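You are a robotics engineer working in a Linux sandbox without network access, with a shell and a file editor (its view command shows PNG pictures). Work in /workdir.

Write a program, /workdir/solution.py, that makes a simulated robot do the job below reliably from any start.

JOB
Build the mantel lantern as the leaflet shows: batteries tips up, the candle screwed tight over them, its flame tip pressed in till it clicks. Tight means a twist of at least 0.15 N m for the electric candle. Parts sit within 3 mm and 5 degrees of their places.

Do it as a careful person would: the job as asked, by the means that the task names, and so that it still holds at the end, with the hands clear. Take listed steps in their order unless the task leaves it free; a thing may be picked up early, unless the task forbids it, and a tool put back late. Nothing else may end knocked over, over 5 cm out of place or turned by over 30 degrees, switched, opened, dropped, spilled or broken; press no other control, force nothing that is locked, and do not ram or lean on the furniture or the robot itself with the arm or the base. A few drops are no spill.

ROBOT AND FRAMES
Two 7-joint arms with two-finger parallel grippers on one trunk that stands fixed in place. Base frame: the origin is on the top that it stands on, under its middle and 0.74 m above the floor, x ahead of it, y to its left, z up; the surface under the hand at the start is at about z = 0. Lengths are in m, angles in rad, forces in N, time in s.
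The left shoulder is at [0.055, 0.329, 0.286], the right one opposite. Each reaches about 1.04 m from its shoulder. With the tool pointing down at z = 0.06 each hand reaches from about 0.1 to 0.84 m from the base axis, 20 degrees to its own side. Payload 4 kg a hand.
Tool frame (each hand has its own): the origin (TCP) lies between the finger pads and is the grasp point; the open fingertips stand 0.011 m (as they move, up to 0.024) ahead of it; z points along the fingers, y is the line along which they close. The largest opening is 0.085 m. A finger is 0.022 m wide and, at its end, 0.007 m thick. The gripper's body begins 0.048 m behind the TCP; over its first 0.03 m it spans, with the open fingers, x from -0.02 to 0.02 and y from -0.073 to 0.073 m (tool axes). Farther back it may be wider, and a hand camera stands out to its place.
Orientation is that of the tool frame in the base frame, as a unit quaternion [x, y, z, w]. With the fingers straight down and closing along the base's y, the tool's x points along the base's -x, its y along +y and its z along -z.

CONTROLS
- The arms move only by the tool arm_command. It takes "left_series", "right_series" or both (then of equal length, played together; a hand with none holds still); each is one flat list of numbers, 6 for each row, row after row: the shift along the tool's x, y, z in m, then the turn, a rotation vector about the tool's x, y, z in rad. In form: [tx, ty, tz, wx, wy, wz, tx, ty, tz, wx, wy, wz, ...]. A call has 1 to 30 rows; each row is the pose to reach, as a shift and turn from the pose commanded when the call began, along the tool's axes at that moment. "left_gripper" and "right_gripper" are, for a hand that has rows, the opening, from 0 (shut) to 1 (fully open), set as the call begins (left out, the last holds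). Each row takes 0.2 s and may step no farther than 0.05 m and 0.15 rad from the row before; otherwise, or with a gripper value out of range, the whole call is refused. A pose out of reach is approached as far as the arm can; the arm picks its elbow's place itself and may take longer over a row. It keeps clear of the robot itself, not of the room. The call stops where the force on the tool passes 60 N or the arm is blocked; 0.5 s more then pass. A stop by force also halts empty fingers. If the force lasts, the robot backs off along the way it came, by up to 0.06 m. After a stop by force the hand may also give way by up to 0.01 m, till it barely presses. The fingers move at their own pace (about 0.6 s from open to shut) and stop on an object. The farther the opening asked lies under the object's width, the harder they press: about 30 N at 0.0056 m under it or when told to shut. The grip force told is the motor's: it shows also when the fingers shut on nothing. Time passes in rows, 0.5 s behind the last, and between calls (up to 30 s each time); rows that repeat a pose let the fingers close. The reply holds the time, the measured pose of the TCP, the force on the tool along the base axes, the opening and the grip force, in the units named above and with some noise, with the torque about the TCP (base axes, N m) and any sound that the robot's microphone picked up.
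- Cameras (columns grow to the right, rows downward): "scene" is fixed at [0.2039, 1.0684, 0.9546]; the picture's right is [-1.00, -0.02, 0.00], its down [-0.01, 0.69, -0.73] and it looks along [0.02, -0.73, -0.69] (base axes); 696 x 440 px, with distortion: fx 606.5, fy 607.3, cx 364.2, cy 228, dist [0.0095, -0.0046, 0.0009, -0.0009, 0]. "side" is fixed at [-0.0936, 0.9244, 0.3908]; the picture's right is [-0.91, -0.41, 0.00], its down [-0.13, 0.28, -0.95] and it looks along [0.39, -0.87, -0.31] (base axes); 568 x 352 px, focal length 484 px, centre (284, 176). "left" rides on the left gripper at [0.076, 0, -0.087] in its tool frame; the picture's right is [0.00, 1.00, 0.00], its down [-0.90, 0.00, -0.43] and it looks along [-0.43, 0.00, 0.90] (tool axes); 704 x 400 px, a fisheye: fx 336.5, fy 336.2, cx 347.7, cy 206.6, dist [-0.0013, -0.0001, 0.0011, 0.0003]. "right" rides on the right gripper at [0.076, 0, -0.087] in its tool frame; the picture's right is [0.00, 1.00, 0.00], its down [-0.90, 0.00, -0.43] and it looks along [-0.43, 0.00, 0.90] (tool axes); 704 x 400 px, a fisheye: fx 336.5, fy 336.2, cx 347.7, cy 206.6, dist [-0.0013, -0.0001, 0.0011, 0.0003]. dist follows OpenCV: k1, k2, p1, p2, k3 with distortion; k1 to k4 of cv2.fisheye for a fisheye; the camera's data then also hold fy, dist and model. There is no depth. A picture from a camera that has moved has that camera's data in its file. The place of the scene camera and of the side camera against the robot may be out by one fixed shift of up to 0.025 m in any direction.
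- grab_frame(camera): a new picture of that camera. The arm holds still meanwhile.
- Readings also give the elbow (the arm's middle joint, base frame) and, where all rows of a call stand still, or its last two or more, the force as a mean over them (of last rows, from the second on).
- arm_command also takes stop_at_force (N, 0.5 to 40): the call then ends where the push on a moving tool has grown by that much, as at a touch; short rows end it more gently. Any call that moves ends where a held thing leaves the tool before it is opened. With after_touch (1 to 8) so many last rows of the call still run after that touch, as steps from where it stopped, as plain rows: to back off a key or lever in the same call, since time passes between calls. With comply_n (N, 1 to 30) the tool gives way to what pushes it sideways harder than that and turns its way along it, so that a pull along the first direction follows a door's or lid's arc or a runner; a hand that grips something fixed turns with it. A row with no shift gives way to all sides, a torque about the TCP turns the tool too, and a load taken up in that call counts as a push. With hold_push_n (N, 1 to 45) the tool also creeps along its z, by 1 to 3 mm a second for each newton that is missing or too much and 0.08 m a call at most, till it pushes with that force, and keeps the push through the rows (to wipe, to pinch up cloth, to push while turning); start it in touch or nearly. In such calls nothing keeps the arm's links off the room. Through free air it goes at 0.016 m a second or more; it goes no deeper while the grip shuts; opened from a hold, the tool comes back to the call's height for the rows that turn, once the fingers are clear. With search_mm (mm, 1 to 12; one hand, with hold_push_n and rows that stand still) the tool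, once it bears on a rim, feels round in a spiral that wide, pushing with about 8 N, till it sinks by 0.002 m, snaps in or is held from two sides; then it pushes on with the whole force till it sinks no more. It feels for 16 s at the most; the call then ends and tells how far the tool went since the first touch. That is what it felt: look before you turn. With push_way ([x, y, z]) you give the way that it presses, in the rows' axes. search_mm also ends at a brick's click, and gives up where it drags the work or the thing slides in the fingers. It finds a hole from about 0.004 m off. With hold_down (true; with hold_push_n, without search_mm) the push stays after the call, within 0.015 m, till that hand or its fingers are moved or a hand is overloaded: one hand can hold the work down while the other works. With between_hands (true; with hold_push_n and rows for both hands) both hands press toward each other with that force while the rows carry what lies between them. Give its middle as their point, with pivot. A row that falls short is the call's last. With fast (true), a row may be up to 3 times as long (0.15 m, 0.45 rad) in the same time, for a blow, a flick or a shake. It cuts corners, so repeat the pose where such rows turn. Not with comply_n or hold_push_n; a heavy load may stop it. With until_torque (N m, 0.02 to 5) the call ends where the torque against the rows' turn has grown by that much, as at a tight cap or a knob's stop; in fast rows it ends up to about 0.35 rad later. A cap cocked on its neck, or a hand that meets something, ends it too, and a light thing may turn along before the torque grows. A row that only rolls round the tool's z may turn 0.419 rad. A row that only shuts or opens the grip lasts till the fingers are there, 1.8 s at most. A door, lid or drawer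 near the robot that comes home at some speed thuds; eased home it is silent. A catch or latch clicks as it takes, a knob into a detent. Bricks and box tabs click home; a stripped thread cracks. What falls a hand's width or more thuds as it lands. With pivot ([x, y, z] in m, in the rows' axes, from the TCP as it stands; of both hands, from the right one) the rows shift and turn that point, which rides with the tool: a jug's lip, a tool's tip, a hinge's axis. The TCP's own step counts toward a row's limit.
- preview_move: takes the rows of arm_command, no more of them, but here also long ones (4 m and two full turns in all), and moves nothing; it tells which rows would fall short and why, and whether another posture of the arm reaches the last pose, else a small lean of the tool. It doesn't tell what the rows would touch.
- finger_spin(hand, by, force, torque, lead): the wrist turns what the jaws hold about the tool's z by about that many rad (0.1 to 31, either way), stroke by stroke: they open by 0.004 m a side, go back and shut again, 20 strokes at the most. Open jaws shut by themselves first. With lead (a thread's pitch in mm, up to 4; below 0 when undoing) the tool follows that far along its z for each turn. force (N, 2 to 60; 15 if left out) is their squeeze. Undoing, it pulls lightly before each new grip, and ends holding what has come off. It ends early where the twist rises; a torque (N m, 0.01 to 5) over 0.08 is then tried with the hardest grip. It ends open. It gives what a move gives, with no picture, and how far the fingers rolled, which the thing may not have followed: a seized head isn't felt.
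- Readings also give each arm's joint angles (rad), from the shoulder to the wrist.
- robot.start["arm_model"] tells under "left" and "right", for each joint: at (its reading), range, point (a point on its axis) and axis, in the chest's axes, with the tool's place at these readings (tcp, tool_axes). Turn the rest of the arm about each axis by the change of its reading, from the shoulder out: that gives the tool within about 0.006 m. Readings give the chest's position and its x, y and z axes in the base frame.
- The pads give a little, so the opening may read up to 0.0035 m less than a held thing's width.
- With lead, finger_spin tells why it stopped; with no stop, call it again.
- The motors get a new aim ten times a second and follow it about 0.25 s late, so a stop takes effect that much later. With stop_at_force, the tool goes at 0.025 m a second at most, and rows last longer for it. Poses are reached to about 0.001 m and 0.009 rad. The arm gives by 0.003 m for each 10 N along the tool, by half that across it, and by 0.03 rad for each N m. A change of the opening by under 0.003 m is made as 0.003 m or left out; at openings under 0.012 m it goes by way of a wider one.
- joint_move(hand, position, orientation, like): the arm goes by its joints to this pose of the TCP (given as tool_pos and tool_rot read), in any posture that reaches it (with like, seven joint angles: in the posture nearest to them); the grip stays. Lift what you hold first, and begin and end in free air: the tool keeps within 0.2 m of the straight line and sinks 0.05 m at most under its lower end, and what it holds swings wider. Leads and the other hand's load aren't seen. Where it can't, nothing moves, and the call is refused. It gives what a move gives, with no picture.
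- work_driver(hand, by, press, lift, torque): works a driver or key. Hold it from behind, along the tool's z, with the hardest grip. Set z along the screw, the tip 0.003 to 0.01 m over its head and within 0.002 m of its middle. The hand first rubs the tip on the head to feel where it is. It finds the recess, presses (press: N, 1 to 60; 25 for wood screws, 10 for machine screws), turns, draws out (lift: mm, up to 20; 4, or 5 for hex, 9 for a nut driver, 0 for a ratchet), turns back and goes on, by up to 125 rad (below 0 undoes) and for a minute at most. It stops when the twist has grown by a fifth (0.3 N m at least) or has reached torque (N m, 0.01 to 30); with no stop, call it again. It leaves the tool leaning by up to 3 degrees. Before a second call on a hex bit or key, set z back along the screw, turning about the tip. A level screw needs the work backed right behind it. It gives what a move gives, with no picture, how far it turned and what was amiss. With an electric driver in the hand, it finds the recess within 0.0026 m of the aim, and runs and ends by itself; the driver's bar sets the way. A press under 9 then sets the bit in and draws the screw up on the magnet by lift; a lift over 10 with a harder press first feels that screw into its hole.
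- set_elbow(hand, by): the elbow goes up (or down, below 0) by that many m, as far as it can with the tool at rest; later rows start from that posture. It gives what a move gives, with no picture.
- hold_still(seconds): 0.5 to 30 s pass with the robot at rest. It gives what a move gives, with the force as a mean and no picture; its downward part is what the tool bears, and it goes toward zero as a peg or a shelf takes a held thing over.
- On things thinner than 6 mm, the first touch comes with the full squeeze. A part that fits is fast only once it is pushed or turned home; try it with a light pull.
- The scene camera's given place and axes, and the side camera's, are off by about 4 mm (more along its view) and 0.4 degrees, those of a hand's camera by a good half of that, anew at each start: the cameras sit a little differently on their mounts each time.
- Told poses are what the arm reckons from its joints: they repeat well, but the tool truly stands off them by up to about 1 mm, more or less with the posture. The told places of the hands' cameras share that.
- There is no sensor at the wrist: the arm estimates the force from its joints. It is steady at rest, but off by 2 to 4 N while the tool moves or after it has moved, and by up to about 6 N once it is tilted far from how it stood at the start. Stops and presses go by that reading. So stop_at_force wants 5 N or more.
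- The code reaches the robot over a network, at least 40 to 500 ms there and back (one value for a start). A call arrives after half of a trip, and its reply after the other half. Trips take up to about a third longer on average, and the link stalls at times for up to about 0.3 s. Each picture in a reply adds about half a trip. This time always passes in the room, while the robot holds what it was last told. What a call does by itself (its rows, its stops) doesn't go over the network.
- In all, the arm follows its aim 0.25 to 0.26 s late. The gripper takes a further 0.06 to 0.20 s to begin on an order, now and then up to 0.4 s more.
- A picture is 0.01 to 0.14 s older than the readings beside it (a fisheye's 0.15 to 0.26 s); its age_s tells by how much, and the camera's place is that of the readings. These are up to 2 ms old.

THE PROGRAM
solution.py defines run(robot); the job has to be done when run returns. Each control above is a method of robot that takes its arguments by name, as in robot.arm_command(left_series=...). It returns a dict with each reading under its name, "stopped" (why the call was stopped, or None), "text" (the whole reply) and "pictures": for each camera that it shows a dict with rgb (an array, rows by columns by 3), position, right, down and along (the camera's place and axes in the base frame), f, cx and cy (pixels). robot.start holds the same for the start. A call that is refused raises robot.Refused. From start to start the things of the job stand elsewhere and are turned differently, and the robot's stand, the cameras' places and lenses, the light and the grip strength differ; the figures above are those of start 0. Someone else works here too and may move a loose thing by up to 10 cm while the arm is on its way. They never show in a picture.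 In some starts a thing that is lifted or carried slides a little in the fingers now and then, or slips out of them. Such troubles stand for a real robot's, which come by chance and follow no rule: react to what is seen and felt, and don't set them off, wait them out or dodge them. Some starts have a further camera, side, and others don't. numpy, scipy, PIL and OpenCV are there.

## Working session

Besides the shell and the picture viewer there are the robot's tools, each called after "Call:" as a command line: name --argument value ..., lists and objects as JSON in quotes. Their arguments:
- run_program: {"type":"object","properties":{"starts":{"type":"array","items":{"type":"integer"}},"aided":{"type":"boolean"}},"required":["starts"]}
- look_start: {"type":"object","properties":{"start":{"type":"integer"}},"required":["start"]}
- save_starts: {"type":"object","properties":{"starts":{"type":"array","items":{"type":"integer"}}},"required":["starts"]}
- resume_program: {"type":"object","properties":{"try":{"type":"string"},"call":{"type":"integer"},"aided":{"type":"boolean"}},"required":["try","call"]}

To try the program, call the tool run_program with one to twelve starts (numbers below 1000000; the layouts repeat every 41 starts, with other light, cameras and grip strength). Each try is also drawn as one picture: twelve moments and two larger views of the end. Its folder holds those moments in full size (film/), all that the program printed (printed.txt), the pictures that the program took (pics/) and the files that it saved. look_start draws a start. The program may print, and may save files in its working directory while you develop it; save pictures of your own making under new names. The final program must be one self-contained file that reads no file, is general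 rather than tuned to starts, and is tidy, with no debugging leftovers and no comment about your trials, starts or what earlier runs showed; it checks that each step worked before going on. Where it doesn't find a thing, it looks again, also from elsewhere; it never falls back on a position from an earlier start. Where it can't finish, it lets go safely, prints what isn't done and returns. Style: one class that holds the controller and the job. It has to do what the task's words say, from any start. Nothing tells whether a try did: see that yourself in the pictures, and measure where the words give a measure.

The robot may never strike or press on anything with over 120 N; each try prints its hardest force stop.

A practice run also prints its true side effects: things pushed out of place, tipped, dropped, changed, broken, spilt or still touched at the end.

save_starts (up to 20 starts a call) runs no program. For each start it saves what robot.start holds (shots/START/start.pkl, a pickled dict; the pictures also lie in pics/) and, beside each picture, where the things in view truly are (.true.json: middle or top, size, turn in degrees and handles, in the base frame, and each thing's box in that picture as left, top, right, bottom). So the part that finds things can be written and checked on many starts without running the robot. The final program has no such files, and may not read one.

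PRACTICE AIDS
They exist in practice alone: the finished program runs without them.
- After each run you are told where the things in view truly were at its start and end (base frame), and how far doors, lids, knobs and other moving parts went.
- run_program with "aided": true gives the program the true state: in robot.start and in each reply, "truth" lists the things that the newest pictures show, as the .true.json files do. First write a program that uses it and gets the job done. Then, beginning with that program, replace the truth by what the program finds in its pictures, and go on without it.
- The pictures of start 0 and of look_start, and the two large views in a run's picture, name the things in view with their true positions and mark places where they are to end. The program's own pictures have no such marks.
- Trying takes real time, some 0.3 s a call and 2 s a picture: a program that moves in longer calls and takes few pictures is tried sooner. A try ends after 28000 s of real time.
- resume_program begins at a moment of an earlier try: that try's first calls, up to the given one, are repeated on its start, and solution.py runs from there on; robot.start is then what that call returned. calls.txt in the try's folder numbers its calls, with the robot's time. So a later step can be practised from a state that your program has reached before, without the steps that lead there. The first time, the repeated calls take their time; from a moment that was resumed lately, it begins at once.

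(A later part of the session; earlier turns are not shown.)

```bash
cd /workdir && cat src/00_head.py src/10_motion.py
```

```text
"""Builds the mantel lantern: two batteries, candle, flame tip, chimney and roof onto the foot.

Every part is a body of revolution.  Its pose is (base, axis): the middle of its lower end and the
way from there to its upper end.  Lengths are in m, angles in rad, all in the robot's base frame.
"""
import contextlib
import itertools
import math

import cv2
import numpy as np
from scipy.spatial import cKDTree
from scipy.spatial.transform import Rotation

HANDS = ("left", "right")
UP = np.array([0.0, 0.0, 1.0])
FULL_OPEN = 0.085
PLAY = 0.012                                       # how much wider than a part the fingers go round it
CAMERA_AT = np.array([0.076, 0.0, -0.087])         # in the tool frame
CAMERA_AXES = Rotation.from_euler("YZ", [-0.446, math.pi / 2]).as_matrix()
STEPS = ["battery 1", "battery 2", "candle", "flame", "chimney", "roof"]
TABLE_MIDDLE, TABLE_SPAN = (0.42, 0.0), 0.62       # the square that the arms can reach

# Each part's section (radius, height along its axis), and the corners of it that show as edges.
SECTION = {kind: (np.array(corners) / 1000, edges) for kind, (corners, edges) in {
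    "foot": ([(0, 0), (56, 0), (56, 9.5), (35.8, 18), (35.8, 28), (33.3, 28), (30.4, 25), (30.4, 18), (18, 18),
              (18, 46), (17.05, 48.6), (0, 48.6)], (1, 2, 3, 4, 5, 8, 10)),
    "battery": ([(0, 0), (6.8, 0), (6.8, 33.2), (6.8, 47), (0, 47)], (1, 2, 3)),
    "candle": ([(0, 50), (18.5, 50), (18.5, 0), (22.9, 0), (22.8, 75.5), (4.1, 74.3), (4, 65), (0, 65)], (2, 3, 4, 5)),
    "flame": ([(0, 0), (3.8, 0), (3.8, 12), (6.8, 12), (7.2, 20), (6.5, 28), (4, 37), (0.5, 45), (0, 45)], (1, 3)),
    "chimney": ([(26, 0), (29.3, 0), (29.3, 135), (26, 135)], (1, 2, 3)),
    "roof": ([(0, 0), (25, 0), (25, 8), (36, 8), (36, 10.7), (5, 30), (5, 33), (10.8, 33), (10.8, 47.3),
              (0, 47.3)], (4, 7, 8)),
}.items()}
LENGTH = {"foot": 0.05, "battery": 0.05, "candle": 0.076, "flame": 0.045, "chimney": 0.135, "roof": 0.05}
# Cylinders (radius, from, to along the axis) that stand for each part as an obstacle.
SOLID = {
    "foot": [(0.056, 0, 0.012), (0.047, 0, 0.017), (0.036, 0, 0.028), (0.018, 0, 0.05)],
    "battery": [(0.007, 0, 0.05)],
    "candle": [(0.023, 0, 0.076)],
    "flame": [(0.004, 0, 0.045), (0.007, 0.012, 0.034)],
    "chimney": [(0.0295, 0, 0.135)],
    "roof": [(0.025, 0, 0.025), (0.036, 0.008, 0.018), (0.011, 0, 0.05)],
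}
# How each part is gripped: its width, the pinch's height on it, the fingertips' reach past the pinch, the best lean.
GRIP = {"battery": (0.014, 0.041, 0.006, 0.0), "candle": (0.046, 0.052, 0.012, 0.9), "flame": (0.0143, 0.023, 0.006, 1.45),
        "chimney": (0.0586, 0.114, 0.012, 0.0), "roof": (0.022, 0.042, 0.011, 0.0)}
# Heights of each part's lower end: above all that it goes over, where its fit begins, and in its seat.
SEAT = {"battery": (0.075, 0.0495, 0.02), "candle": (0.078, 0.0495, 0.024), "flame": (0.104, 0.096, 0.0845),
        "chimney": (0.142, 0.028, 0.02), "roof": (0.165, 0.155, 0.146)}
PROUD = {"battery": 0.022, "flame": 0.008, "roof": 0.006}      # how high these may stand and still be pressed home
BELOW = {"battery": "foot", "candle": "foot", "flame": "candle", "chimney": "foot", "roof": "chimney"}
TIGHT, SCREWED_DOWN = 0.27, 0.02                   # the candle's twist in N m, and its height then
BORE_OFFSET, BORE_RADIUS, BORE_TOP = 0.0086, 0.0073, 0.0488
# Colours, told against the table's wood; "free" is space through which some view sees that wood.
FREE, WOOD, DARK, HOLE, PALE, CREAM, BLUE, ORANGE, BRASS, DULL = range(10)
# What each part looks like: a colour with the rings (radius, height) that have it.
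LOOKS = {
    "foot": [(DARK, [(0.048, 0.012)]), (DULL, [(0.016, 0.047)]), (WOOD, [(0.07, 0)]), (DARK, [(0.033, 0.026)])],
    "battery": [(BLUE, [(0, 0.008), (0, 0.022)]), (PALE, [(0, 0.045)]), (FREE, [(0.018, 0.012), (0.018, 0.04)])],
    "candle": [(CREAM, [(0.021, 0.005), (0.021, 0.038), (0.021, 0.071)]), (FREE, [(0.04, 0.01), (0.04, 0.066)]),
               (FREE, [(0.021, -0.009), (0.021, 0.085)])],
    "flame": [(ORANGE, [(0, 0.018), (0, 0.026), (0, 0.033)]), (PALE, [(0, 0.005)]), (FREE, [(0.015, 0.022)])],
    "chimney": [(DULL, [(0.024, 0.015)]), (DULL, [(0.024, 0.07)]), (DULL, [(0.026, 0.13)]),
                (FREE, [(0.042, 0.01), (0.042, 0.07), (0.042, 0.13)]), (FREE, [(0.025, 0.15)])],
    "roof": [(DARK, [(0.028, 0.015)]), (BRASS, [(0.005, 0.045)]), (WOOD, [(0.05, 0)])],
}


class Setback(Exception):
    """A step did not go as planned and has to be tried anew."""


def unit(v):
    v = np.asarray(v, float)
    return v / (np.linalg.norm(v, axis=-1, keepdims=True) + 1e-12)


def level(angle):
    """The level direction at this angle from the base's x."""
    return np.stack([np.cos(angle), np.sin(angle), 0 * np.asarray(angle)], -1)


def turned(vector):
    return Rotation.from_rotvec(vector).as_matrix()


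def ramp(value, none, full):
    return np.clip((value - none) / (full - none), 0, 1)


def kind_of(name):
    return name.split()[0]


def middle_of(name, pose):
    return pose[0] + pose[1] * LENGTH[kind_of(name)] / 2


def end_for_end(name, pose):
    return pose[0] + pose[1] * LENGTH[kind_of(name)], -pose[1]


def width_of(load):
    """How wide a held part is between the fingers; it may be pinched end to end."""
    kind = kind_of(load[0])
    return LENGTH[kind] if abs(load[2][1]) > 0.7 else GRIP[kind][0]


def other_than(hand):
    return HANDS[hand == "left"]


def across(axis):
    """Two directions square to the axis and to each other."""
    first = unit(np.cross(axis, UP) if abs(axis[2]) < 0.9 else np.cross([0, 1.0, 0], axis))
    return first, np.cross(axis, first)


def hand_axes(axis, side, lean):
    """Tool axes that point down a part's axis, with the camera to one side, leaning away from it."""
    sin, cos = np.sin(lean)[..., None], np.cos(lean)[..., None]
    x, z = cos * side + sin * axis, sin * side - cos * axis
    return np.stack([x, np.cross(z, x), z], -1)


class LanternBuilder:
    def __init__(self, robot):
        self.robot = robot
        self.state = dict(robot.start)
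        self.random = np.random.default_rng(0)
        self.arms = {hand: self.read_arm(hand) for hand in HANDS}
        self.mount = {hand: np.zeros(6) for hand in HANDS}   # how each hand camera sits off its told place
        self.calibrated = set()
        self.rays, self.wood = {}, {}
        self.parts = {}                                      # name -> (base, axis) of what is not in a hand
        self.seated = []                                     # the parts that are built in
        self.missing = {}                                    # name -> where to look for it first
        self.bore_angle, self.bores_known = 0.0, False
        self.block, self.block_shifted = None, False         # the parts block's place and angle
        self.restless = 0.0                                  # how far plans vary after a setback
        self.blocked = []                                    # (hand, side) that did not serve to seat the present part
        self.held = {hand: None for hand in HANDS}           # (name, base, axis) in the tool frame
        self.room = {"unseen": self.convex([UP, -level(0.0)], [0.27, -0.12]),      # guesses till the first look
                     "ahead": self.convex([-level(0.0)], [-0.7]),
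                     "left": self.convex([[0, -1, 0]], [-0.48]), "right": self.convex([[0, 1, 0]], [-0.48])}

    # ------------------------------------------------------------------ controls

    def note(self, *words):
        np.set_printoptions(suppress=True, linewidth=200)
        print(f"[{self.state['time']:.0f}]", *(np.round(np.hstack(w), 4) if isinstance(w, (tuple, np.ndarray)) else round(float(w), 4) if isinstance(w, (float, np.floating)) else w for w in words), file=open("log.txt", "a"))

    def dump(self, view):
        import pickle
        self.views = getattr(self, "views", 0) + 1
        keep = {k: getattr(self, k) for k in ("mount", "calibrated", "parts", "held", "seated", "room", "bore_angle", "bores_known", "missing", "wood")}
        keep["state"] = {k: v for k, v in self.state.items() if k != "pictures"}
        keep["hand"] = view["hand"]
        pickle.dump(keep, open(f"view_{self.views:03d}.pkl", "wb"))
        self.note("view", self.views, view["hand"])

    def send(self, control, **arguments):
        reply = getattr(self.robot, control)(**arguments)
        self.state.update(reply)
        if reply.get("heard") or reply.get("stopped") and "force on the tool changed" not in reply["stopped"]:
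            self.note("!!", control, reply.get("heard"), reply.get("stopped"))
        return reply

    def pose(self, hand):
        return (np.array(self.state[hand + "_tool_pos"]),
                Rotation.from_quat(self.state[hand + "_tool_rot"]).as_matrix())

    def joints(self, hand):
        return np.array(self.state[hand + "_joint angles"])

    def opening(self, hand):
        return self.state[hand + "_grip_width"]

    def in_hands(self):
        return [load[0] for load in self.held.values() if load]

    def move(self, hand, place=None, axes=None, opening=None, step=0.03, rest=0, **options):
        """One straight move of the tool; gives the reply."""
        here, now = self.pose(hand)
        shift = np.zeros(3) if place is None else now.T @ (place - here)
        turn = np.zeros(3) if axes is None else Rotation.from_matrix(now.T @ axes).as_rotvec()
        count = math.ceil(max(np.linalg.norm(shift) / step, np.linalg.norm(turn) / 0.14, 1))
        count = min(count, 30 - rest)
        shares = np.minimum(np.arange(1, count + rest + 1) / count, 1)
        options[hand + "_series"] = np.outer(shares, np.r_[shift, turn]).ravel().tolist()
        if opening is not None:
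            options[hand + "_gripper"] = float(np.clip(opening / FULL_OPEN, 0, 1))
        reply = self.send("arm_command", **options)
        self.check_hold()
        return reply

    def reach(self, hand, place, axes=None, within=0.002, **options):
        """A straight move through free air, corrected till the tool is there."""
        for _ in range(4):
            reply = self.move(hand, place, axes, **options)
            miss = np.linalg.norm(self.pose(hand)[0] - place)
            if reply["stopped"] or miss > 0.012:
                raise Setback(f"the {hand} hand did not get to its pose")
            if miss < within:
                break

    def check_hold(self):
        for hand, load in self.held.items():
            if load and self.opening(hand) < width_of(load) - 0.007:
                self.held[hand], self.missing[load[0]] = None, self.pose(hand)[0]
                raise Setback(f"the {load[0]} slipped out of the fingers")

    # ------------------------------------------------------------------ kinematics

    def read_arm(self, hand):
        """The arm's joint axes in the base frame, and a stock of postures to start searches from."""
        model = self.state["arm_model"][hand]
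        chest, origin = np.array(self.state["chest axes"]).T, np.array(self.state["chest position"])
        arm = {"at": np.array(model["at"]), "range": np.array(model["range"]).T,
               "point": np.array(model["point"]) @ chest.T + origin, "axis": unit(np.array(model["axis"]) @ chest.T),
               "tcp": chest @ model["tcp"] + origin,
               "axes": Rotation.from_matrix(chest @ np.array(model["tool_axes"]).T).as_matrix()}
        stock = self.random.uniform([-2.4, -0.4, -1.0, 0.1, -2.9, -2, -3], [2.4, 1.8, 1.0, 2.5, 2.9, 2, 3], (200000, 7))
        place, axes = self.forward(arm, stock)[:2]
        useful = (axes[:, 2, 2] < 0.3) & (place[:, 2] > -0.05) & (place[:, 2] < 0.55) & (place[:, 0] > -0.15)
        arm["stock"], arm["index"] = stock[useful], cKDTree(self.pose_key(place[useful], axes[useful]))
        return arm

    @staticmethod
    def pose_key(place, axes):
        return np.hstack([place - 0.31 * axes[:, :, 2], 0.25 * axes[:, :, 2], 0.12 * axes[:, :, 0]])

    @staticmethod
    def forward(arm, postures):
        """Tool place, tool axes, joint points and joint axes for rows of joint angles."""
        turn, shift = np.tile(np.eye(3), (len(postures), 1, 1)), np.zeros((len(postures), 3))
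        points, axes = [], []
        for point, axis, angle in zip(arm["point"], arm["axis"], (postures - arm["at"]).T[:, :, None, None]):
            points.append(turn @ point + shift)
            axes.append(turn @ axis)
            cross = np.cross(np.eye(3), axis)
            turn = turn @ (np.eye(3) + np.sin(angle) * cross + (1 - np.cos(angle)) * (cross @ cross))
            shift = points[-1] - turn @ point
        return turn @ arm["tcp"] + shift, turn @ arm["axes"], np.stack(points, 1), np.stack(axes, 1)

    def inverse(self, hand, place, axes, postures, rounds=24, relax=True):
        """Postures near the given ones that reach the poses, and whether they do."""
        arm = self.arms[hand]
        low, high = arm["range"]
        postures = np.array(postures, float)
        for left in range(rounds, -1, -1):
            tcp, now, points, ways = self.forward(arm, postures)
            error = np.hstack([place - tcp, 0.3 * Rotation.from_matrix(axes @ now.transpose(0, 2, 1)).as_rotvec()])
            if not left:
                return postures, np.linalg.norm(error, axis=1) < 0.002
            wish = np.zeros_like(postures)
            if relax and left > 5:
                wish = -0.5 * ((2 * postures - low - high) / (high - low)) ** 7
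                wish[:, 2] -= 0.25 * postures[:, 2]
            gain = np.concatenate([np.cross(ways, tcp[:, None] - points), 0.3 * ways], 2)
            jacobian = gain.transpose(0, 2, 1)
            need = error[..., None] - jacobian @ wish[..., None]
            change = wish + (gain @ np.linalg.solve(jacobian @ gain + 3e-4 * np.eye(6), need))[..., 0]
            change /= np.maximum(1, np.abs(change).max(1, keepdims=True) / 0.5)
            postures = np.clip(postures + change, low + 0.06, high - 0.06)

    def strain(self, hand, postures):
        """A cost for joints near their ends, a straight wrist and an elbow swung far out."""
        low, high = self.arms[hand]["range"]
        margin = np.minimum(postures - low, high - postures)
        return (12 * (np.maximum(0, 0.45 - margin) ** 2).sum(1) + 8 * np.maximum(0, 0.35 - np.abs(postures[:, 5])) ** 2
                + 0.15 * postures[:, 2] ** 2 + 0.02 * postures[:, 4] ** 2)

    # ------------------------------------------------------------------ clearance

    @staticmethod
    def convex(normals, offsets):
        return np.array(normals, float), np.array(offsets, float)

    @staticmethod
    def finger_reach(opening):
        """How far the fingertips stand ahead of the TCP."""
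        return 0.024 - 0.057 * (1 - math.sqrt(1 - ((opening / 2 - 0.006) / 0.057) ** 2))

    def hand_balls(self, opening, load=None):
        """Balls (x, y, z, radius) in the tool frame that stand for the hand and for what it holds."""
        tip, half = self.finger_reach(opening), opening / 2
        finger = [(x, half + 0.0035, tip - 0.003, 0.004) for x in (-0.0075, 0, 0.0075)]
        finger += [(x, half + 0.004, tip - 0.012, 0.005) for x in (-0.0065, 0.0065)]
        finger += [(x, half + 0.0065, tip - 0.023, 0.0075) for x in (-0.005, 0.005)]
        finger += [(0, half + 0.011, tip - 0.036, 0.013), (0, half + 0.014, tip - 0.053, 0.019),
                   (0, 0.03 + 0.27 * opening, -0.062, 0.023), (0, 0.04, -0.09, 0.025), (0.052, 0.024, -0.172, 0.032)]
        balls = finger + [(x, -y, z, r) for x, y, z, r in finger]
        balls += [(0, 0, -0.085, 0.04), (0, 0, -0.12, 0.043), (0.078, 0, -0.097, 0.028), (0.05, 0, -0.125, 0.025)]
        balls += [(0, 0, z, 0.05) for z in (-0.16, -0.2, -0.24, -0.275, -0.31)]
        if load:
            name, base, axis = load
            for radius, low, high in SOLID[kind_of(name)]:
                inset = min(radius * 0.6, (high - low) / 2)
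                balls += [(*(base + axis * s), radius) for s in np.linspace(low + inset, high - inset, 3)]
        return np.array(balls)

    @staticmethod
    def link_balls(points):
        """Balls along the upper arm and the forearm."""
        centres = [points[:, a] + share * (points[:, b] - points[:, a])
                   for a, b, shares in ((1, 3, (0.5, 0.62, 0.74, 0.86, 1)), (3, 5, (0.2, 0.4, 0.6, 0.8))) for share in shares]
        return np.stack(centres, 1), np.array([0.055] * 4 + [0.078] + [0.055] * 4)

    def body_balls(self, hand, postures, opening, load=None):
        place, axes, points, _ = self.forward(self.arms[hand], postures)
        balls = self.hand_balls(opening, load)
        centres, radii = self.link_balls(points)
        return (np.concatenate([place[:, None] + balls[:, :3] @ axes.transpose(0, 2, 1), centres], 1),
                np.r_[balls[:, 3], radii])

    @staticmethod
    def cylinder_distance(points, base, axis, radius, low, high):
        along = (points - base) @ axis
        out = np.sqrt(np.maximum(((points - base) ** 2).sum(-1) - along ** 2, 0)) - radius
        over = np.maximum(low - along, along - high)
        return np.hypot(np.maximum(out, 0), np.maximum(over, 0)) + np.minimum(np.maximum(out, over), 0)

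    def robot_cylinders(self):
        """The two arms' stands and the post between them."""
        return ([(self.arms[hand]["point"][1] * [1, 1, 0], UP, 0.057, 0, 0.33) for hand in HANDS]
                + [(np.array([0, y, 0.106]), level(0.0), 0.014, -0.115, 0.071) for y in (-0.017, 0, 0.017)]
                + [(np.zeros(3), UP, 0.049, 0, 0.09), (0.1 * UP, unit([-0.25, 0, 1]), 0.03, 0, 0.9)])

    def gaps(self, centres, radii, ignore=()):
        """Each ball's distance from the room, the parts and the robot's fixed members (not from the top)."""
        gap = np.full(centres.shape[:-1], 1.0)
        for name, (normals, offsets) in self.room.items():
            if name not in ignore:
                gap = np.minimum(gap, (centres @ normals.T - offsets).max(-1))
        for name, (base, axis) in self.parts.items():
            for solid in SOLID[kind_of(name)] if name not in ignore else ():
                gap = np.minimum(gap, self.cylinder_distance(centres, base, axis, *solid))
        for cylinder in self.robot_cylinders():
            gap = np.minimum(gap, self.cylinder_distance(centres, *cylinder) - 0.004)
        return gap - radii

    @staticmethod
    def ball_gaps(centres, radii, others, sizes):
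        others, sizes = others[sizes > 0.012], sizes[sizes > 0.012]
        square = (centres ** 2).sum(-1, keepdims=True) - 2 * centres @ others.T + (others ** 2).sum(-1)
        return (np.sqrt(np.maximum(square, 0)) - sizes).min(-1) - radii

    def clearance(self, hand, postures, opening, load=None, ignore=(), alone=False):
        """The least gap of each posture; bulky members need more room than the fingers."""
        centres, radii = self.body_balls(hand, postures, opening, load)
        height = centres[..., 2] - radii
        gap = np.minimum(self.gaps(centres, radii, ignore), np.where(radii < 0.008, 8 * (height + 0.002), height))
        if not alone:
            other = other_than(hand)
            far, sizes = self.body_balls(other, self.joints(other)[None], self.opening(other), self.held[other])
            gap = np.minimum(gap, self.ball_gaps(centres, radii, far[0], sizes) - 0.015)
        return (gap - np.where(radii > 0.045, 0.012, 0)).min(1)

    # ------------------------------------------------------------------ paths

    def postures_for(self, hand, place, axes, seeds=6):
        """Several postures for each pose: their pose numbers and the postures."""
        arm = self.arms[hand]
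        near = arm["index"].query(self.pose_key(place, axes), seeds)[1]
        number = np.repeat(np.arange(len(place)), seeds)
        postures, good = self.inverse(hand, place[number], axes[number], arm["stock"][near.ravel()])
        good &= np.abs(postures[:, 2]) < 1.7
        return number[good], postures[good]

    @staticmethod
    def sampled(corners, spacing=0.05):
        """Postures along a path that is straight in the joints between its corners."""
        pieces = [np.linspace(a, b, 2 + int(np.abs((b - a) * [1, 1, 0.7, 0.8, 0.5, 0.5, 0.25]).max() / spacing))
                  for a, b in zip(corners, corners[1:])]
        return np.vstack(pieces)

    def trial_paths(self, hand, start, goal):
        """Corners of paths to try: straight, over raised ends, and by way of chance postures and places."""
        arm, ends = self.arms[hand], np.array([start, goal])
        (low, high), (place, axes) = arm["range"], self.forward(arm, ends)[:2]
        raised = [self.inverse(hand, place + rise * UP, axes, ends, 10, False)[0] for rise in (0.05, 0.1, 0.17, 0.25)]
        paths = [[start, goal]]
        for first, last in raised:
            paths += [[start, first, goal], [start, last, goal], [start, first, last, goal]]
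        shares = self.random.random((50, 1))
        seeds = start + shares * (goal - start)
        aims = place[0] + shares * (place[1] - place[0]) + self.random.uniform((-0.05, -0.15, 0), (0.3, 0.15, 0.25), (50, 3))
        vias = self.inverse(hand, aims, self.forward(arm, seeds)[1], seeds, 12)[0]
        for k in range(150):
            first, last = raised[self.random.integers(4)] if self.random.random() < 0.6 else ends
            via = first + (last - first) * np.clip(self.random.normal(0.5, 0.45, 7), -0.1, 1.1)
            via = vias[k] if k < len(vias) else via + self.random.normal(0, 0.25, 7) * self.random.random()
            paths.append([start, first, np.clip(via, low + 0.1, high - 0.1), last, goal])
        return paths

    def find_path(self, hand, start, goal, opening, load=None):
        """Corners of a short and low path clear of everything, or None."""
        arm, ends = self.arms[hand], np.array([start, goal])
        at_ends, place = self.clearance(hand, ends, opening, load) - 0.003, self.forward(arm, ends)[0]
        if at_ends[1] < min(0, self.clearance(hand, ends, opening, load, alone=True)[1]) - 0.004:
            return None
        for margin in (0.022, 0.015, 0.008, 0.008):
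            ranked = []
            for path in self.trial_paths(hand, start, goal):
                postures = self.sampled(path)
                tcp = self.forward(arm, postures)[0]
                length = np.linalg.norm(np.diff(tcp, axis=0), axis=1).sum() + 0.05 * np.abs(np.diff(postures, axis=0)).sum()
                ranked.append((length + 0.02 * len(path) + (3 if load else 0.5) * tcp[:, 2].max(), path, postures, tcp))
            for _, path, postures, tcp in sorted(ranked, key=lambda item: item[0]):
                need = (at_ends + 12 * margin * np.linalg.norm(tcp[:, None] - place, axis=2)).min(1).clip(None, margin)
                if all((self.clearance(hand, postures[k::4], opening, load) >= need[k::4]).all()
                       for k in (2, 0, 1, 3) if len(postures) > k):
                    return path
        return None

    def travel(self, hand, goal):
        """Takes the arm to a posture by a clear path; tells whether there was one."""
        path = self.find_path(hand, self.joints(hand), goal, self.opening(hand), self.held[hand]) or []
        for start, end in zip(path, path[1:]):
            if np.abs(end - start).max() > 0.01:
                self.hop(hand, start, end)
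        return bool(path)

    def hop(self, hand, start, end, splits=3):
        """One piece of a path; it is halved where it bends much or is refused."""
        place, axes = self.forward(self.arms[hand], np.linspace(start, end, 9))[:2]
        bend = np.linalg.norm(place - np.linspace(place[0], place[-1], 9), axis=1).max()
        if not splits or (bend < 0.12 and place[:, 2].min() > place[[0, -1], 2].min() - 0.03):
            try:
                reply = self.send("joint_move", hand=hand, position=place[-1].tolist(), like=end.tolist(),
                                  orientation=Rotation.from_matrix(axes[-1]).as_quat().tolist())
                self.check_hold()
                if reply["stopped"]:
                    raise Setback(f"the {hand} arm was stopped on its way")
                return
            except self.robot.Refused as refusal:
                self.note("refused", hand, splits, start, end, place[0], place[-1], str(refusal))
                if not splits:
                    return self.reach(hand, place[-1], axes[-1], within=0.01)
        self.hop(hand, start, (start + end) / 2, splits - 1)
        self.hop(hand, (start + end) / 2, end, splits - 1)
```

```bash
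cd /workdir && cat src/20_pictures.py src/30_fitting.py | cut -c1-200 | head -c 29900
```

```text
    # ------------------------------------------------------------------ pictures

    def look(self, hand):
        """A new view through a hand's camera."""
        self.move(hand, rest=1)
        view = self.read_picture(hand, self.send("grab_frame", camera=hand)["pictures"][hand])
        if "leaflet" in self.room:
            self.cover_leaflet(view)
        self.notice_gone(view)
        self.dump(view)
        return view

    def read_picture(self, hand, picture):
        axes = Rotation.from_matrix(np.column_stack([picture["right"], picture["down"], picture["along"]])).as_matrix()
        rgb = picture["rgb"].astype(np.float32)
        view = {"hand": hand, "eye": np.array(picture["position"], float), "axes": axes, "tool": self.pose(hand),
                "focal": np.array([picture["f"], picture["fy"]]), "centre": np.array([picture["cx"], picture["cy"]]),
                "bend": np.r_[picture["dist"][::-1], 1], "image": cv2.GaussianBlur(rgb, (0, 0), 0.7)}
        if hand not in self.rays:
            flat = (np.dstack(np.indices(rgb.shape[:2])[::-1]) - view["centre"]) / view["focal"]
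            angle = bent = np.linalg.norm(flat, axis=2, keepdims=True)
            for _ in range(5):
                angle = bent / np.polyval(view["bend"], angle ** 2)
            self.rays[hand] = np.dstack([unit(flat) * np.sin(angle), np.cos(angle)]).astype(np.float32)
        logs = np.log(cv2.GaussianBlur(rgb, (0, 0), 0.8) + 4)
        tones = np.dstack([logs.mean(2), logs[..., 0] - logs[..., 1], logs[..., 2] - logs[..., 1]])
        view["clear"] = view["plain"] = self.clear_of_robot(view)
        wood = view["clear"] & (tones[..., 1] > 0.1) & (tones[..., 2] < -0.22) & (tones[..., 0] > 3.9)
        if wood.mean() > 0.08 or hand not in self.wood:
            self.wood[hand] = np.median(tones[wood], axis=0) if wood.any() else np.array([4.8, 0.23, -0.34])
        view["light"] = tones[..., 0] - self.wood[hand][0]
        view["blue"] = 2 * ramp((tones - self.wood[hand]) @ [0, -1, 1], 0.68, 0.92) - 1
        view["colours"] = self.colours(*(tones - self.wood[hand]).transpose(2, 0, 1))
        return view

    @staticmethod
    def colours(light, red, blue):
        """How well each pixel fits each colour, from its log ratios to the wood."""
        brown = ramp(np.abs(blue), 0.16, 0.1) * ramp(red, -0.12, -0.07)
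        bleached = ramp(blue, 0.1, 0.16) * ramp(red, -0.06, -0.12) * ramp(blue, 0.48, 0.38)
        layers = {FREE: brown * ramp(light, -1.1, -0.8), WOOD: brown * ramp(light, -0.4, -0.2),
                  DARK: brown * ramp(light, -0.12, -0.35), HOLE: ramp(light, -0.5, -1.0),
                  PALE: bleached * ramp(blue, 0.12, 0.22) * ramp(light, -0.5, -0.25),
                  CREAM: bleached * ramp(blue, 0.3, 0.23) * ramp(light, -0.1, 0.25),
                  BLUE: ramp(blue, 0.25, 0.45) * ramp(light, 0, -0.3),
                  ORANGE: ramp(blue, -0.15, -0.35) * ramp(red, 0.03, 0.09),
                  BRASS: ramp(blue, -0.13, -0.28) * ramp(red, 0.12, 0.06),
                  DULL: ramp(blue, 0.06, 0.14) * ramp(red, -0.04, -0.1) * ramp(light, -0.9, -0.6)}
        return np.dstack([layers[k] for k in sorted(layers)]).astype(np.float16)

    def camera(self, view, mount=None):
        mount = self.mount[view["hand"]] if mount is None else mount
        return view["eye"] + view["axes"] @ mount[:3], view["axes"] @ turned(mount[3:])

    def project(self, view, points, mount=None):
        eye, axes = self.camera(view, mount)
        local = (points - eye) @ axes
        out = np.hypot(local[..., :1], local[..., 1:2]) + 1e-12
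        angle = np.arctan2(out, local[..., 2:])
        return view["centre"] + view["focal"] * local[..., :2] * (angle * np.polyval(view["bend"], angle ** 2) / out)

    def pixels(self, view, points, mask="clear"):
        """Row and column of each point in a view, and whether the view shows that pixel."""
        spots = np.rint(self.project(view, points)).astype(int)
        inside = np.clip(spots, 3, np.array(view["clear"].shape[::-1]) - 4)
        index = inside[..., 1], inside[..., 0]
        return index, (spots == inside).all(-1) & view[mask][index]

    def covered(self, view, centres, radii):
        """The pixels that these balls cover."""
        eye, axes = self.camera(view)
        local = (centres - eye) @ axes
        distance = np.linalg.norm(local, axis=1)
        cover = np.zeros(view["image"].shape[:2], bool)
        for way, far, radius in zip(unit(local).astype(np.float32), distance, radii):
            if far > 1.05 * radius and way[2] > -0.2:
                cover |= self.rays[view["hand"]] @ way > math.sqrt(1 - (radius / far) ** 2)
        return cover

    def clear_of_robot(self, view):
        """The pixels within the lens's circle that show no part of the robot."""
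        hand, other = view["hand"], other_than(view["hand"])
        place, axes = view["tool"]
        opening = self.opening(hand)
        tip, half = self.finger_reach(opening), opening / 2
        centres, radii = (list(a) for a in self.body_balls(other, self.joints(other)[None], self.opening(other)))
        centres = list(centres[0])
        for base, axis, radius, low, high in self.robot_cylinders():
            line = base + np.arange(low + 0.01, high, 0.5 * radius + 0.007)[:, None] * axis
            centres, radii = centres + list(line), radii + [radius] * len(line)
        hidden = self.covered(view, np.array(centres), radii).astype(np.uint8)
        pad = 0.012, [(half - 0.001, tip + 0.001), (half + 0.009, tip + 0.001), (half + 0.016, tip - 0.04), (half, tip - 0.04)]
        links = 0.014, [(half - 0.001, tip - 0.039), (half + 0.028, tip - 0.042), (0.068, -0.066), (0, -0.066), (0, -0.048)]
        for (width, corners), sign in itertools.product((pad, links), (-1, 1)):
            points = np.array([(x, sign * y, z) for x in (-width, width) for y, z in corners])
            points = (points + np.linspace(0, 1, 4)[:, None, None] * (np.roll(points, 1, 0) - points)).reshape(-1, 3)
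            outline = self.project(view, place + points @ axes.T)
            cv2.fillConvexPoly(hidden, cv2.convexHull(np.rint(outline).astype(np.int32)), 1)
        return (hidden == 0) & (self.rays[hand][..., 2] > 0.5)

    def cover_leaflet(self, view):
        """Takes the leaflet's drawings out of the pixels whose colours count."""
        eye, axes = self.camera(view)
        normals, offsets = self.room["leaflet"]
        slope = self.rays[view["hand"]] @ (normals @ axes).T.astype(np.float32)
        with np.errstate(divide="ignore", invalid="ignore"):
            far = (offsets - normals @ eye).astype(np.float32) / slope
        view["plain"] = view["clear"] & (np.where(slope < 0, far, 0).max(2) > np.where(slope > 0, far, 9).min(2))

    # ------------------------------------------------------------------ finding things

    def evidence(self, views, points, unseen=0.12):
        """The colours that the views agree on at these points; a point in no view has a little of each."""
        total, weight = np.zeros(points.shape[:-1] + (DULL + 1,), np.float32), np.zeros(points.shape[:-1])
        free = np.zeros(points.shape[:-1])
        for view in views:
            index, shown = self.pixels(view, points, "plain")
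            colours = view["colours"][index].astype(np.float32)
            share = shown / ((points - view["eye"]) ** 2).sum(-1)
            total += colours * share[..., None]
            weight += share
            free = np.maximum(free, colours[..., FREE] * shown)
        mean = total / (weight[..., None] + 1e-9)
        mean[..., FREE] = free
        mean[weight == 0] = unseen
        return mean

    def match(self, views, pattern, angles, centre, span, step):
        """Scores a pattern of coloured points over a grid on the table; gives places, best scores and best angles."""
        rim = int(max(np.hypot(*points[:, :2].T).max() for _, points in pattern) / step) + 2
        size = 2 * int(span / step) + 1
        line = (np.arange(size + 2 * rim) - rim - size // 2) * step
        grid = np.dstack(np.meshgrid(centre[0] + line, centre[1] + line, indexing="ij"))
        layers = {}
        for height in {round(z, 3) for _, points in pattern for z in points[:, 2]}:
            colours = self.evidence(views, np.dstack([grid, np.full(grid.shape[:2], height)]))
            layers.update({(height, colour): colours[..., colour].copy() for colour, _ in pattern})
        best, best_angle = np.zeros((size, size)), np.zeros((size, size))
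        for angle in angles:
            score = 1.0
            for colour, points in pattern:
                cells = np.rint(points @ turned(angle * UP)[:2].T / step).astype(int) + rim
                score = score * (0.01 + sum(layers[round(z, 3), colour][i:i + size, j:j + size]
                                            for (i, j), z in zip(cells, points[:, 2])) / len(points))
            best_angle[score > best] = angle
            best = np.maximum(best, score)
        return grid[rim:-rim, rim:-rim], best ** (1 / len(pattern)), best_angle

    @staticmethod
    def pattern_of(kind, base, axis):
        """A part's coloured points; of a part that lies, only two of each ring, on its upper side."""
        first, second = across(axis)
        angles = np.arange(8) * math.pi / 4 if abs(axis[2]) > 0.7 else np.array([-0.7, 0.7 - math.pi])
        ring = np.outer(np.cos(angles), first) + np.outer(np.sin(angles), second)
        return [(colour, np.vstack([base + height * axis + radius * ring[:len(ring) if radius else 1]
                                    for radius, height in rings])) for colour, rings in LOOKS[kind]]

    def likeness(self, views, name, pose):
        """From 0 to 1, how well the views' colours agree with a part at this pose."""
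        shares = [0.01 + self.evidence(views, points, 0.5)[:, colour].mean()
                  for colour, points in self.pattern_of(kind_of(name), *pose)]
        return np.prod(shares) ** (1 / len(shares))

    def candidates(self, views, kind, centre, span, step):
        """The likeliest poses of a kind of part on the table, as (score, base, axis), the best first."""
        length, radius, found = LENGTH[kind], SECTION[kind][0][:, 0].max(), []
        upright, lying = (np.zeros(3), UP), (np.array([-length / 2, 0, radius]), level(0.0))
        rests = {"battery": [(1, *upright), (0.85, *lying), (0.8, length * UP, -UP)], "candle": [(1, *lying), (0.8, *upright)],
                 "flame": [(1, *lying)], "chimney": [(1, *upright), (0.8, *lying)]}.get(kind, [(1, *upright)])
        for odds, base, axis in rests:
            angles = [0.0] if axis[2] else np.radians(np.arange(0, 360, 10))
            places, scores, angles = self.match(views, self.pattern_of(kind, base, axis), angles, centre, span, step)
            scores = odds * cv2.GaussianBlur(scores, (0, 0), 0.7) * self.on_table(places, 0.8 * radius)
            for _ in range(3):
                top = np.unravel_index(scores.argmax(), scores.shape)
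                turn = turned(angles[top] * UP)
                found.append((scores[top], np.r_[places[top], 0] + turn @ base, turn @ axis))
                scores[np.linalg.norm(places - places[top], axis=2) < 0.4 * length] = 0
        return sorted(found, key=lambda item: -item[0])

    def on_table(self, places, margin):
        points = np.dstack([places, np.full(places.shape[:2], 0.03)])
        return np.all([(points @ normals.T - offsets).max(-1) > margin - 0.012
                       for name, (normals, offsets) in self.room.items() if name != "block"], axis=0)

    def box(self, place, angle, faces):
        """A convex solid from its faces (normal, offset) in its own frame."""
        normals = np.array([normal for normal, _ in faces], float) @ turned(angle * UP).T
        return normals, np.array([offset for _, offset in faces]) + normals[:, :2] @ place

    def peak(self, *search):
        """The best score of a match, with its place and angle."""
        places, scores, angles = self.match(*search)
        top = np.unravel_index(scores.argmax(), scores.shape)
        return scores[top], places[top], angles[top]

    def best_match(self, views, pattern, centre, span, step):
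        """A pattern's score, place and angle, first roughly and then finely."""
        _, centre, angle = self.peak(views, pattern, np.radians(np.arange(0, 360, 6)), centre, span, step)
        return self.peak(views, pattern, angle + np.radians(np.arange(-6, 6.1, 1.5)), centre, 2 * step, step / 2)

    def find_leaflet(self, views):
        """Enters the leaflet as an obstacle and gives the way from its face to its back."""
        def face(xs, zs, ahead):
            return np.array([(x, -0.0965 + 0.51 * z - ahead, z) for x in xs for z in zs])

        width, heights = np.linspace(-0.195, 0.195, 7), (0.015, 0.07, 0.14, 0.22)
        pattern = [(PALE, face(width, heights[:1], 0)), (PALE, face(width, heights[1:], 0)), (FREE, face(width, [0], 0.012)),
                   (FREE, face(width, [0], 0.14))]
        for end in (-1, 1):
            pattern += [(FREE, face([end * 0.225], heights[:3], 0)), (PALE, face([end * 0.2], heights[:3], 0))]
        score, place, angle = self.best_match(views, pattern, (0.45, 0), 0.5, 0.01)
        if score < 0.4:
            return None
        self.room["leaflet"] = self.box(place, angle, [((1, 0, 0), 0.218), ((-1, 0, 0), 0.218), ((0, 0, 1), 0.272),
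                                                       ((0, 1, 0), 0.1), ((0, -0.891, 0.454), 0.093), ((0, 0, -1), 0)])
        return level(angle + math.pi / 2)

    def find_boards(self, views, back):
        """Enters the boards round the table as obstacles; behind the leaflet stands the room's wall."""
        line = np.arange(-1.5, 1.5, 0.01)
        grid = np.dstack(np.meshgrid(line, line, indexing="ij"))
        free, board = (self.evidence(views, np.dstack([grid, np.full(grid.shape[:2], z)]))[..., colour]
                       for z, colour in ((0, FREE), (0.06, DULL)))
        free, board = (ramp(layer, 0.3, 0.8) for layer in (free, board))
        lengths = []
        for degrees in range(360):
            spin = cv2.getRotationMatrix2D((150, 150), -degrees, 1)
            near, far = (cv2.warpAffine(layer, spin, layer.shape) for layer in (free, board))
            edge = (near[154:-4] + near[155:-3]) / 2 * (1 - near[157:-1]) * (far[157:-1] + far[158:]) / 2
            lengths.append(0.01 * edge.sum(1))
        lengths = np.array(lengths)
        first = lengths.max(1).reshape(4, 90).sum(0).argmax()
        for degrees in range(first, 360, 90):
            way, offset = level(math.radians(degrees)), 0.06 + 0.01 * lengths[degrees].argmax()
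            if back is not None and way @ back > 0.7 and lengths[degrees].max() > 0.1:
                self.room["wall"] = self.convex([-way], [-offset - 0.02])
            if lengths[degrees].max() > 0.15:
                self.room[f"board {degrees // 90}"] = self.convex([-way, UP], [-offset, 0.17])

    def find_block(self, views, centre, span):
        """Enters the parts block, known by its three holes, as an obstacle; the foot's bores must not pass for them."""
        holes = [np.array([[x, 0, 0.018]]) for x in (-0.045, 0, 0.05)]
        ring = level(np.arange(6) * math.pi / 3)
        rough = [(HOLE, hole) for hole in holes[:2]] + [(DARK, holes[2])] + [(WOOD, hole + 0.016 * ring) for hole in holes]
        fine = [(colour, hole + radius * ring) for hole, radii in zip(holes, ((0.004, 0.012), (0.004, 0.012), (0.0015, 0.008)))
                for colour, radius in zip((HOLE, WOOD), radii)]
        angles = np.radians(np.arange(0, 360, 2))
        centre = self.peak(views, rough, angles[::2], centre, span, 0.004)[1]
        score, place, angle = max((self.peak([view], fine, angles, centre, 0.056, 0.002) for view in views), key=lambda item: item[0])
        self.note("block", score, place, angle)
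        if score > (0.78 if self.block else 0.5) and not ("foot" in self.parts and self.on_lantern(np.r_[place, 0], 0.06)):
            self.enter_block(place, angle)

    def enter_block(self, place, angle):
        self.block = np.r_[place, 0], angle
        self.room["block"] = self.box(place, angle, [((1, 0, 0), 0.076), ((-1, 0, 0), 0.076), ((0, 1, 0), 0.026),
                                                     ((0, -1, 0), 0.026), ((0, 0, 1), 0.019)])

    # ------------------------------------------------------------------ fitting parts to edges

    def things(self):
        """Every part's pose, the held ones too."""
        poses = dict(self.parts)
        for hand, load in self.held.items():
            if load:
                place, axes = self.pose(hand)
                poses[load[0]] = place + axes @ load[1], axes @ load[2]
        return poses

    def contour(self, view, name, base, axis):
        """Points and tangents of the edges that a part shows in a view."""
        corners, edges = SECTION[kind_of(name)]
        eye, spokes = self.camera(view)[0], np.array(across(axis))
        ring = level(np.arange(40) * math.pi / 20)[:, :2] @ spokes
        points = [base + radius * ring + height * axis for radius, height in corners[list(edges)]]
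        tangents = [np.cross(axis, ring)] * len(edges)
        out, over = spokes @ (eye - base), axis @ (eye - base)
        for (r0, z0), (r1, z1) in zip(corners, corners[1:]):
            grazing = (r0 + (over - z0) * (r1 - r0) / (z1 - z0)) / np.linalg.norm(out) if z1 - z0 > 0.002 else 1
            for sign in (-1, 1) if abs(grazing) < 0.98 else ():
                spoke = level(math.atan2(out[1], out[0]) + sign * math.acos(grazing))[:2] @ spokes
                ends = base + r0 * spoke + z0 * axis, base + r1 * spoke + z1 * axis
                points.append(np.linspace(*ends, 5 + int(350 * (z1 - z0)))[1:-1])
                tangents.append(np.tile(unit(ends[1] - ends[0]), (len(points[-1]), 1)))
        points, tangents = np.vstack(points), np.vstack(tangents)
        shown = self.unhidden(view, name, base, axis, points)
        return points[shown], tangents[shown]

    def unhidden(self, view, name, base, axis, points):
        """Which of a part's points neither it, another part nor the robot hides."""
        steps = np.r_[np.geomspace(0.001, 0.02, 14), np.arange(0.024, 0.16, 0.004)]
        rays = points[:, None] + unit(self.camera(view)[0] - points)[:, None] * steps[:, None]
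        height = (rays - base) @ axis
        radius = np.linalg.norm(rays - base - height[..., None] * axis, axis=2) + 0.0002
        corners, inside = SECTION[kind_of(name)][0], np.zeros(height.shape, bool)
        for (r0, z0), (r1, z1) in zip(corners, np.roll(corners, -1, 0)):
            if z0 != z1:
                inside ^= ((z0 > height) != (z1 > height)) & (radius < r0 + (height - z0) * (r1 - r0) / (z1 - z0))
        for other, pose in self.things().items():
            if other != name and (kind_of(other) != "foot" or name != "chimney"):
                for solid in SOLID[kind_of(other)]:
                    inside[:, 5:] |= self.cylinder_distance(rays[:, 5:], *pose, *solid) < 0.0005
        shown = ~inside.any(1) & self.pixels(view, points)[1]
        if kind_of(name) == "battery" and name in self.in_hands():       # a bore's rim would pass for its edge
            away = points - self.camera(view)[0]
            behind = points + away * (BORE_TOP - points[:, 2:]) / away[:, 2:]
            for battery in STEPS[:2]:
                shown &= np.abs(np.linalg.norm((behind - self.seat_of(battery))[:, :2], axis=1) - BORE_RADIUS) > 0.0015
        return shown

    def normals(self, view, points, tangents, mount=None):
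        """Where edge points lie in a picture, and the ways square to the edge there."""
        spots = self.project(view, points, mount)
        return spots, unit(self.project(view, points + 1e-4 * tangents, mount) - spots)[..., ::-1] * [1, -1]

    @staticmethod
    def sample(image, spots):
        return cv2.remap(image, spots.astype(np.float32), None, cv2.INTER_CUBIC, borderMode=cv2.BORDER_REPLICATE)

    def strength(self, view, points, tangents, width=1.0):
        """From 0 to 1, how strong an edge the picture has at each of these points (rows of them)."""
        spots, normals = self.normals(view, points, tangents)
        ahead, behind = (np.sqrt(255 * np.abs(self.sample(view["image"], spots + k * normals))) for k in (width, -width))
        step = np.linalg.norm(ahead - behind, axis=-1)
        return step / (step + 14 * width ** 0.5)

    def nearest_edges(self, view, spots, normals, reach):
        """How far along each normal the strongest edge within reach lies, and its weight."""
        steps = np.arange(-reach - 1, reach + 1.01, 0.5)
        line = spots[:, None] + normals[:, None] * steps[:, None]
        colours = sum(self.sample(view["image"], line + k * (normals[:, ::-1] * [1, -1])[:, None]) for k in (-1, 0, 1)) / 3
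        colours *= 8 / np.sqrt(np.abs(colours).mean((1, 2), keepdims=True) + 4)
        slope = np.linalg.norm(colours[:, 2:] - colours[:, :-2], axis=-1)
        top = slope[:, 1:-1].argmax(1) + 1
        before, peak, after = (slope[np.arange(len(slope)), top + k] for k in (-1, 0, 1))
        weight = ramp(peak, 2, 25) * (peak >= np.maximum(before, after))
        return steps[top + 1] + 0.25 * (before - after) / np.minimum(before - 2 * peak + after, -1e-6) * (weight > 0), weight

    @staticmethod
    def displaced(name, pose, twist):
        """A part's pose after a shift and a turn about its middle."""
        half = LENGTH[kind_of(name)] / 2
        axis = turned(twist[..., 3:]) @ pose[1]
        return pose[0] + half * (pose[1] - axis) + twist[..., :3], axis

    def blue_cover(self, views, bases, axes, hidden=0):
        """For each pose of a battery: how much of its blue body the views show blue, less what they show otherwise."""
        aside, height = (a.reshape(-1, 1) for a in np.meshgrid(np.linspace(-0.92, 0.92, 9), np.linspace(0.0007, 0.0325, 22)))
        covers = []
        for view in views:
            side = unit(np.cross(axes, self.camera(view)[0] - bases))[:, None]
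            front = np.sqrt(1 - aside ** 2) * np.cross(side, axes[:, None])
            index, shown = self.pixels(view, bases[:, None] + height * axes[:, None] + 0.0068 * (aside * side + front))
            covers.append(np.where(shown, view["blue"][index], hidden).mean(1))
        return np.mean(covers, axis=0)

    def scan_blue(self, name, pose, views, modes):
        """The amounts of the modes that lay a battery on the most blue, roughly."""
        best = np.zeros(len(modes))
        for spread in (1.5, 0.6, 0.25, 0.1):
            amounts = best + spread * self.random.normal(size=(600, len(modes)))
            amounts[0] = best
            bases, axes = self.displaced(name, pose, amounts @ modes)
            best = amounts[(self.blue_cover(views, bases, axes) - 0.004 * (amounts ** 2).sum(1)).argmax()]
        return best

    def scan(self, name, pose, views, modes, tries=700):
        """The amounts of the modes (rows of shift and turn) that lay a part's contour best on edges, roughly."""
        best, middle = np.zeros(len(modes)), middle_of(name, pose)
        for spread, width in ((1.0, 2.5), (0.5, 2.0), (0.2, 1.5)):
            amounts = best + spread * self.random.normal(size=(tries, len(modes))) * self.random.random((tries, 1)) ** 0.3 * 1.4
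            amounts[0] = best
            twists, now = amounts @ modes, best @ modes
            turns = (Rotation.from_rotvec(twists[:, 3:]) * Rotation.from_rotvec(-now[3:])).as_matrix().transpose(0, 2, 1)
            strengths = [np.zeros((tries, 1))]
            for view in views:
                points, tangents = self.contour(view, name, *self.displaced(name, pose, now))
                if len(points):
                    moved = (points - middle - now[:3]) @ turns + (middle + twists[:, :3])[:, None]
                    strengths.append(self.strength(view, moved, tangents @ turns, width) * self.pixels(view, moved)[1])
            best = amounts[(np.hstack(strengths).mean(1) - 0.004 * (amounts ** 2).sum(1)).argmax()]
        return best

    def fit(self, items, views, scan=(), calibrate=False):
        """Fits parts (name, pose, modes) to the views' edges, and if asked their camera's mount too.

        Each view may be off by a shift of its own.  Gives each part's pose and the strength of its edges."""
        hand, ends = views[0]["hand"], np.cumsum([0] + [len(modes) for _, _, modes in items] + [6] + [3] * len(views))
        shares = [slice(*pair) for pair in zip(ends, ends[1:])]
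        of_parts, of_mount, of_views = shares[:len(items)], shares[len(items)], shares[len(items) + 1:]
        mount, mount_spread = self.mount[hand].copy(), calibrate * np.array([0.003] * 3 + [0.005] * 3)
        view_spread = [0.0001 if calibrate else 0.001 if view["hand"] in self.calibrated else 0.003 for view in views]
        view_spread = np.array(view_spread) * (len(views) > 1)
        amounts = np.zeros(ends[-1])
        for (name, pose, modes), own in zip(items, of_parts):
            if name in scan:
                amounts[own] = self.scan(name, pose, views, modes)
        for reach in (6, 4, 3, 2, 1.5, 1.5, 1)[0 if calibrate else 2:]:
            rows, misses, weights = [np.zeros((0, len(amounts)))], [[]], [[]]
            strengths = [[np.zeros(1)] for _ in items]
            for (i, (name, pose, modes)), (k, view) in itertools.product(enumerate(items), enumerate(views)):
                base, axis = self.displaced(name, pose, amounts[of_parts[i]] @ modes)
                points, tangents = self.contour(view, name, base + view_spread[k] * amounts[of_views[k]], axis)
                if len(points) < 8:
                    continue
                spots, normals = self.normals(view, points, tangents)
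                gain = 1e4 * np.stack([((self.project(view, points + 1e-4 * way) - spots) * normals).sum(1)
                                       for way in np.eye(3)], 1)
                eye, axes = self.camera(view)
                row = np.zeros((len(points), len(amounts)))
                row[:, of_parts[i]] = np.hstack([gain, np.cross(points - middle_of(name, (base, axis)), gain)]) @ modes.T
                row[:, of_mount] = -np.hstack([gain @ axes, np.cross(points - eye, gain) @ axes]) * mount_spread
                row[:, of_views[k]] = gain * view_spread[k]
                miss, weight = self.nearest_edges(view, spots, normals, reach)
                rows, misses, weights = rows + [row], misses + [miss], weights + [weight]
                strengths[i].append(self.strength(view, points[None], tangents[None])[0])
            rows, misses, weights = np.vstack(rows), np.concatenate(misses), np.concatenate(weights)
            change = np.zeros(len(amounts))
            for _ in range(6):
                weighted = rows.T * (2 * weights / (1 + ((misses - rows @ change) / max(0.4, reach / 3)) ** 2))
                change = np.linalg.solve(weighted @ rows + np.eye(len(amounts)), weighted @ misses - amounts)
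            amounts += change
            self.mount[hand] = mount + mount_spread * amounts[of_mount]
        return [(self.displaced(name, pose, amounts[own] @ modes), np.concatenate(strength).mean())
                for (name, pose, modes), own, strength in zip(items, of_parts, strengths)]

    def resting(self, name, pose, shift):
        """What to fit for a part that stands or lies: it keeps about the height that the table or the lantern gives it."""
        kind, (base, axis) = kind_of(name), pose
        lying = abs(axis[2]) < 0.7
        height = SECTION[kind][0][:, 0].max() if lying else LENGTH[kind] * (axis[2] < 0)
        modes = np.diag([shift, shift, 0.0004 if kind == "foot" else 0.0001, 0, 0, 0.15])[[0, 1, 2, 5][:3 + lying]]
        return name, (pose if base[2] > height + 0.01 else (np.r_[base[:2], height], axis)), modes

    def best_views(self, views, name, pose):
        """Of each hand, the two nearest views that show most of a part."""
        points = pose[0] + np.linspace(0, LENGTH[kind_of(name)], 5)[:, None] * pose[1]
        rated = sorted((np.linalg.norm(view["eye"] - points[2]) + 2 * (1 - self.pixels(view, points)[1].mean()), k)
                       for k, view in enumerate(views))
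        ranked = [views[k] for rating, k in rated if rating < 1.7]
        return [view for k, view in enumerate(ranked) if sum(nearer["hand"] == view["hand"] for nearer in ranked[:k]) < 2]

    def candle_reversed(self, views, base, axis):
        """Whether the views show the candle's open end where its top, with the dark socket, is thought to be."""
        ring, vote = level(np.arange(12) * math.pi / 6)[:, :2] @ np.array(across(axis)), 0.0
        for view, (end, sign) in itertools.product(views, ((base, -1), (base + LENGTH["candle"] * axis, 1))):
            way = self.camera(view)[0] - end
            facing = sign * unit(way) @ axis
            if facing > 0.2 and self.pixels(view, end + 0.012 * ring)[1].all():
                socket, face, rim = (self.sample(view["light"], self.project(view, end + radius * ring)[None])[0]
                                     for radius in (0.0025, 0.0115, 0.0207))
                closed = np.percentile(face, 20) - socket.min() + np.median(face) - np.median(rim) + 0.1
                vote += sign * np.clip(closed, -0.5, 0.5) * facing / (way @ way)
        return vote < 0

    def refit(self, name, pose, views, shift, may_turn=True):
        """A resting part's pose fitted near an assumed one, and how sure that is; None if it is not there."""
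        chosen = self.best_views(views, name, pose)
        if not chosen:
            return None
        pose, strength = self.fit([self.resting(name, pose, shift)], chosen, [name])[0]
        likeness = max(self.likeness(shown, name, pose) for shown in (views, chosen[:1]))
        self.note("refit", name, pose, strength, likenes
```

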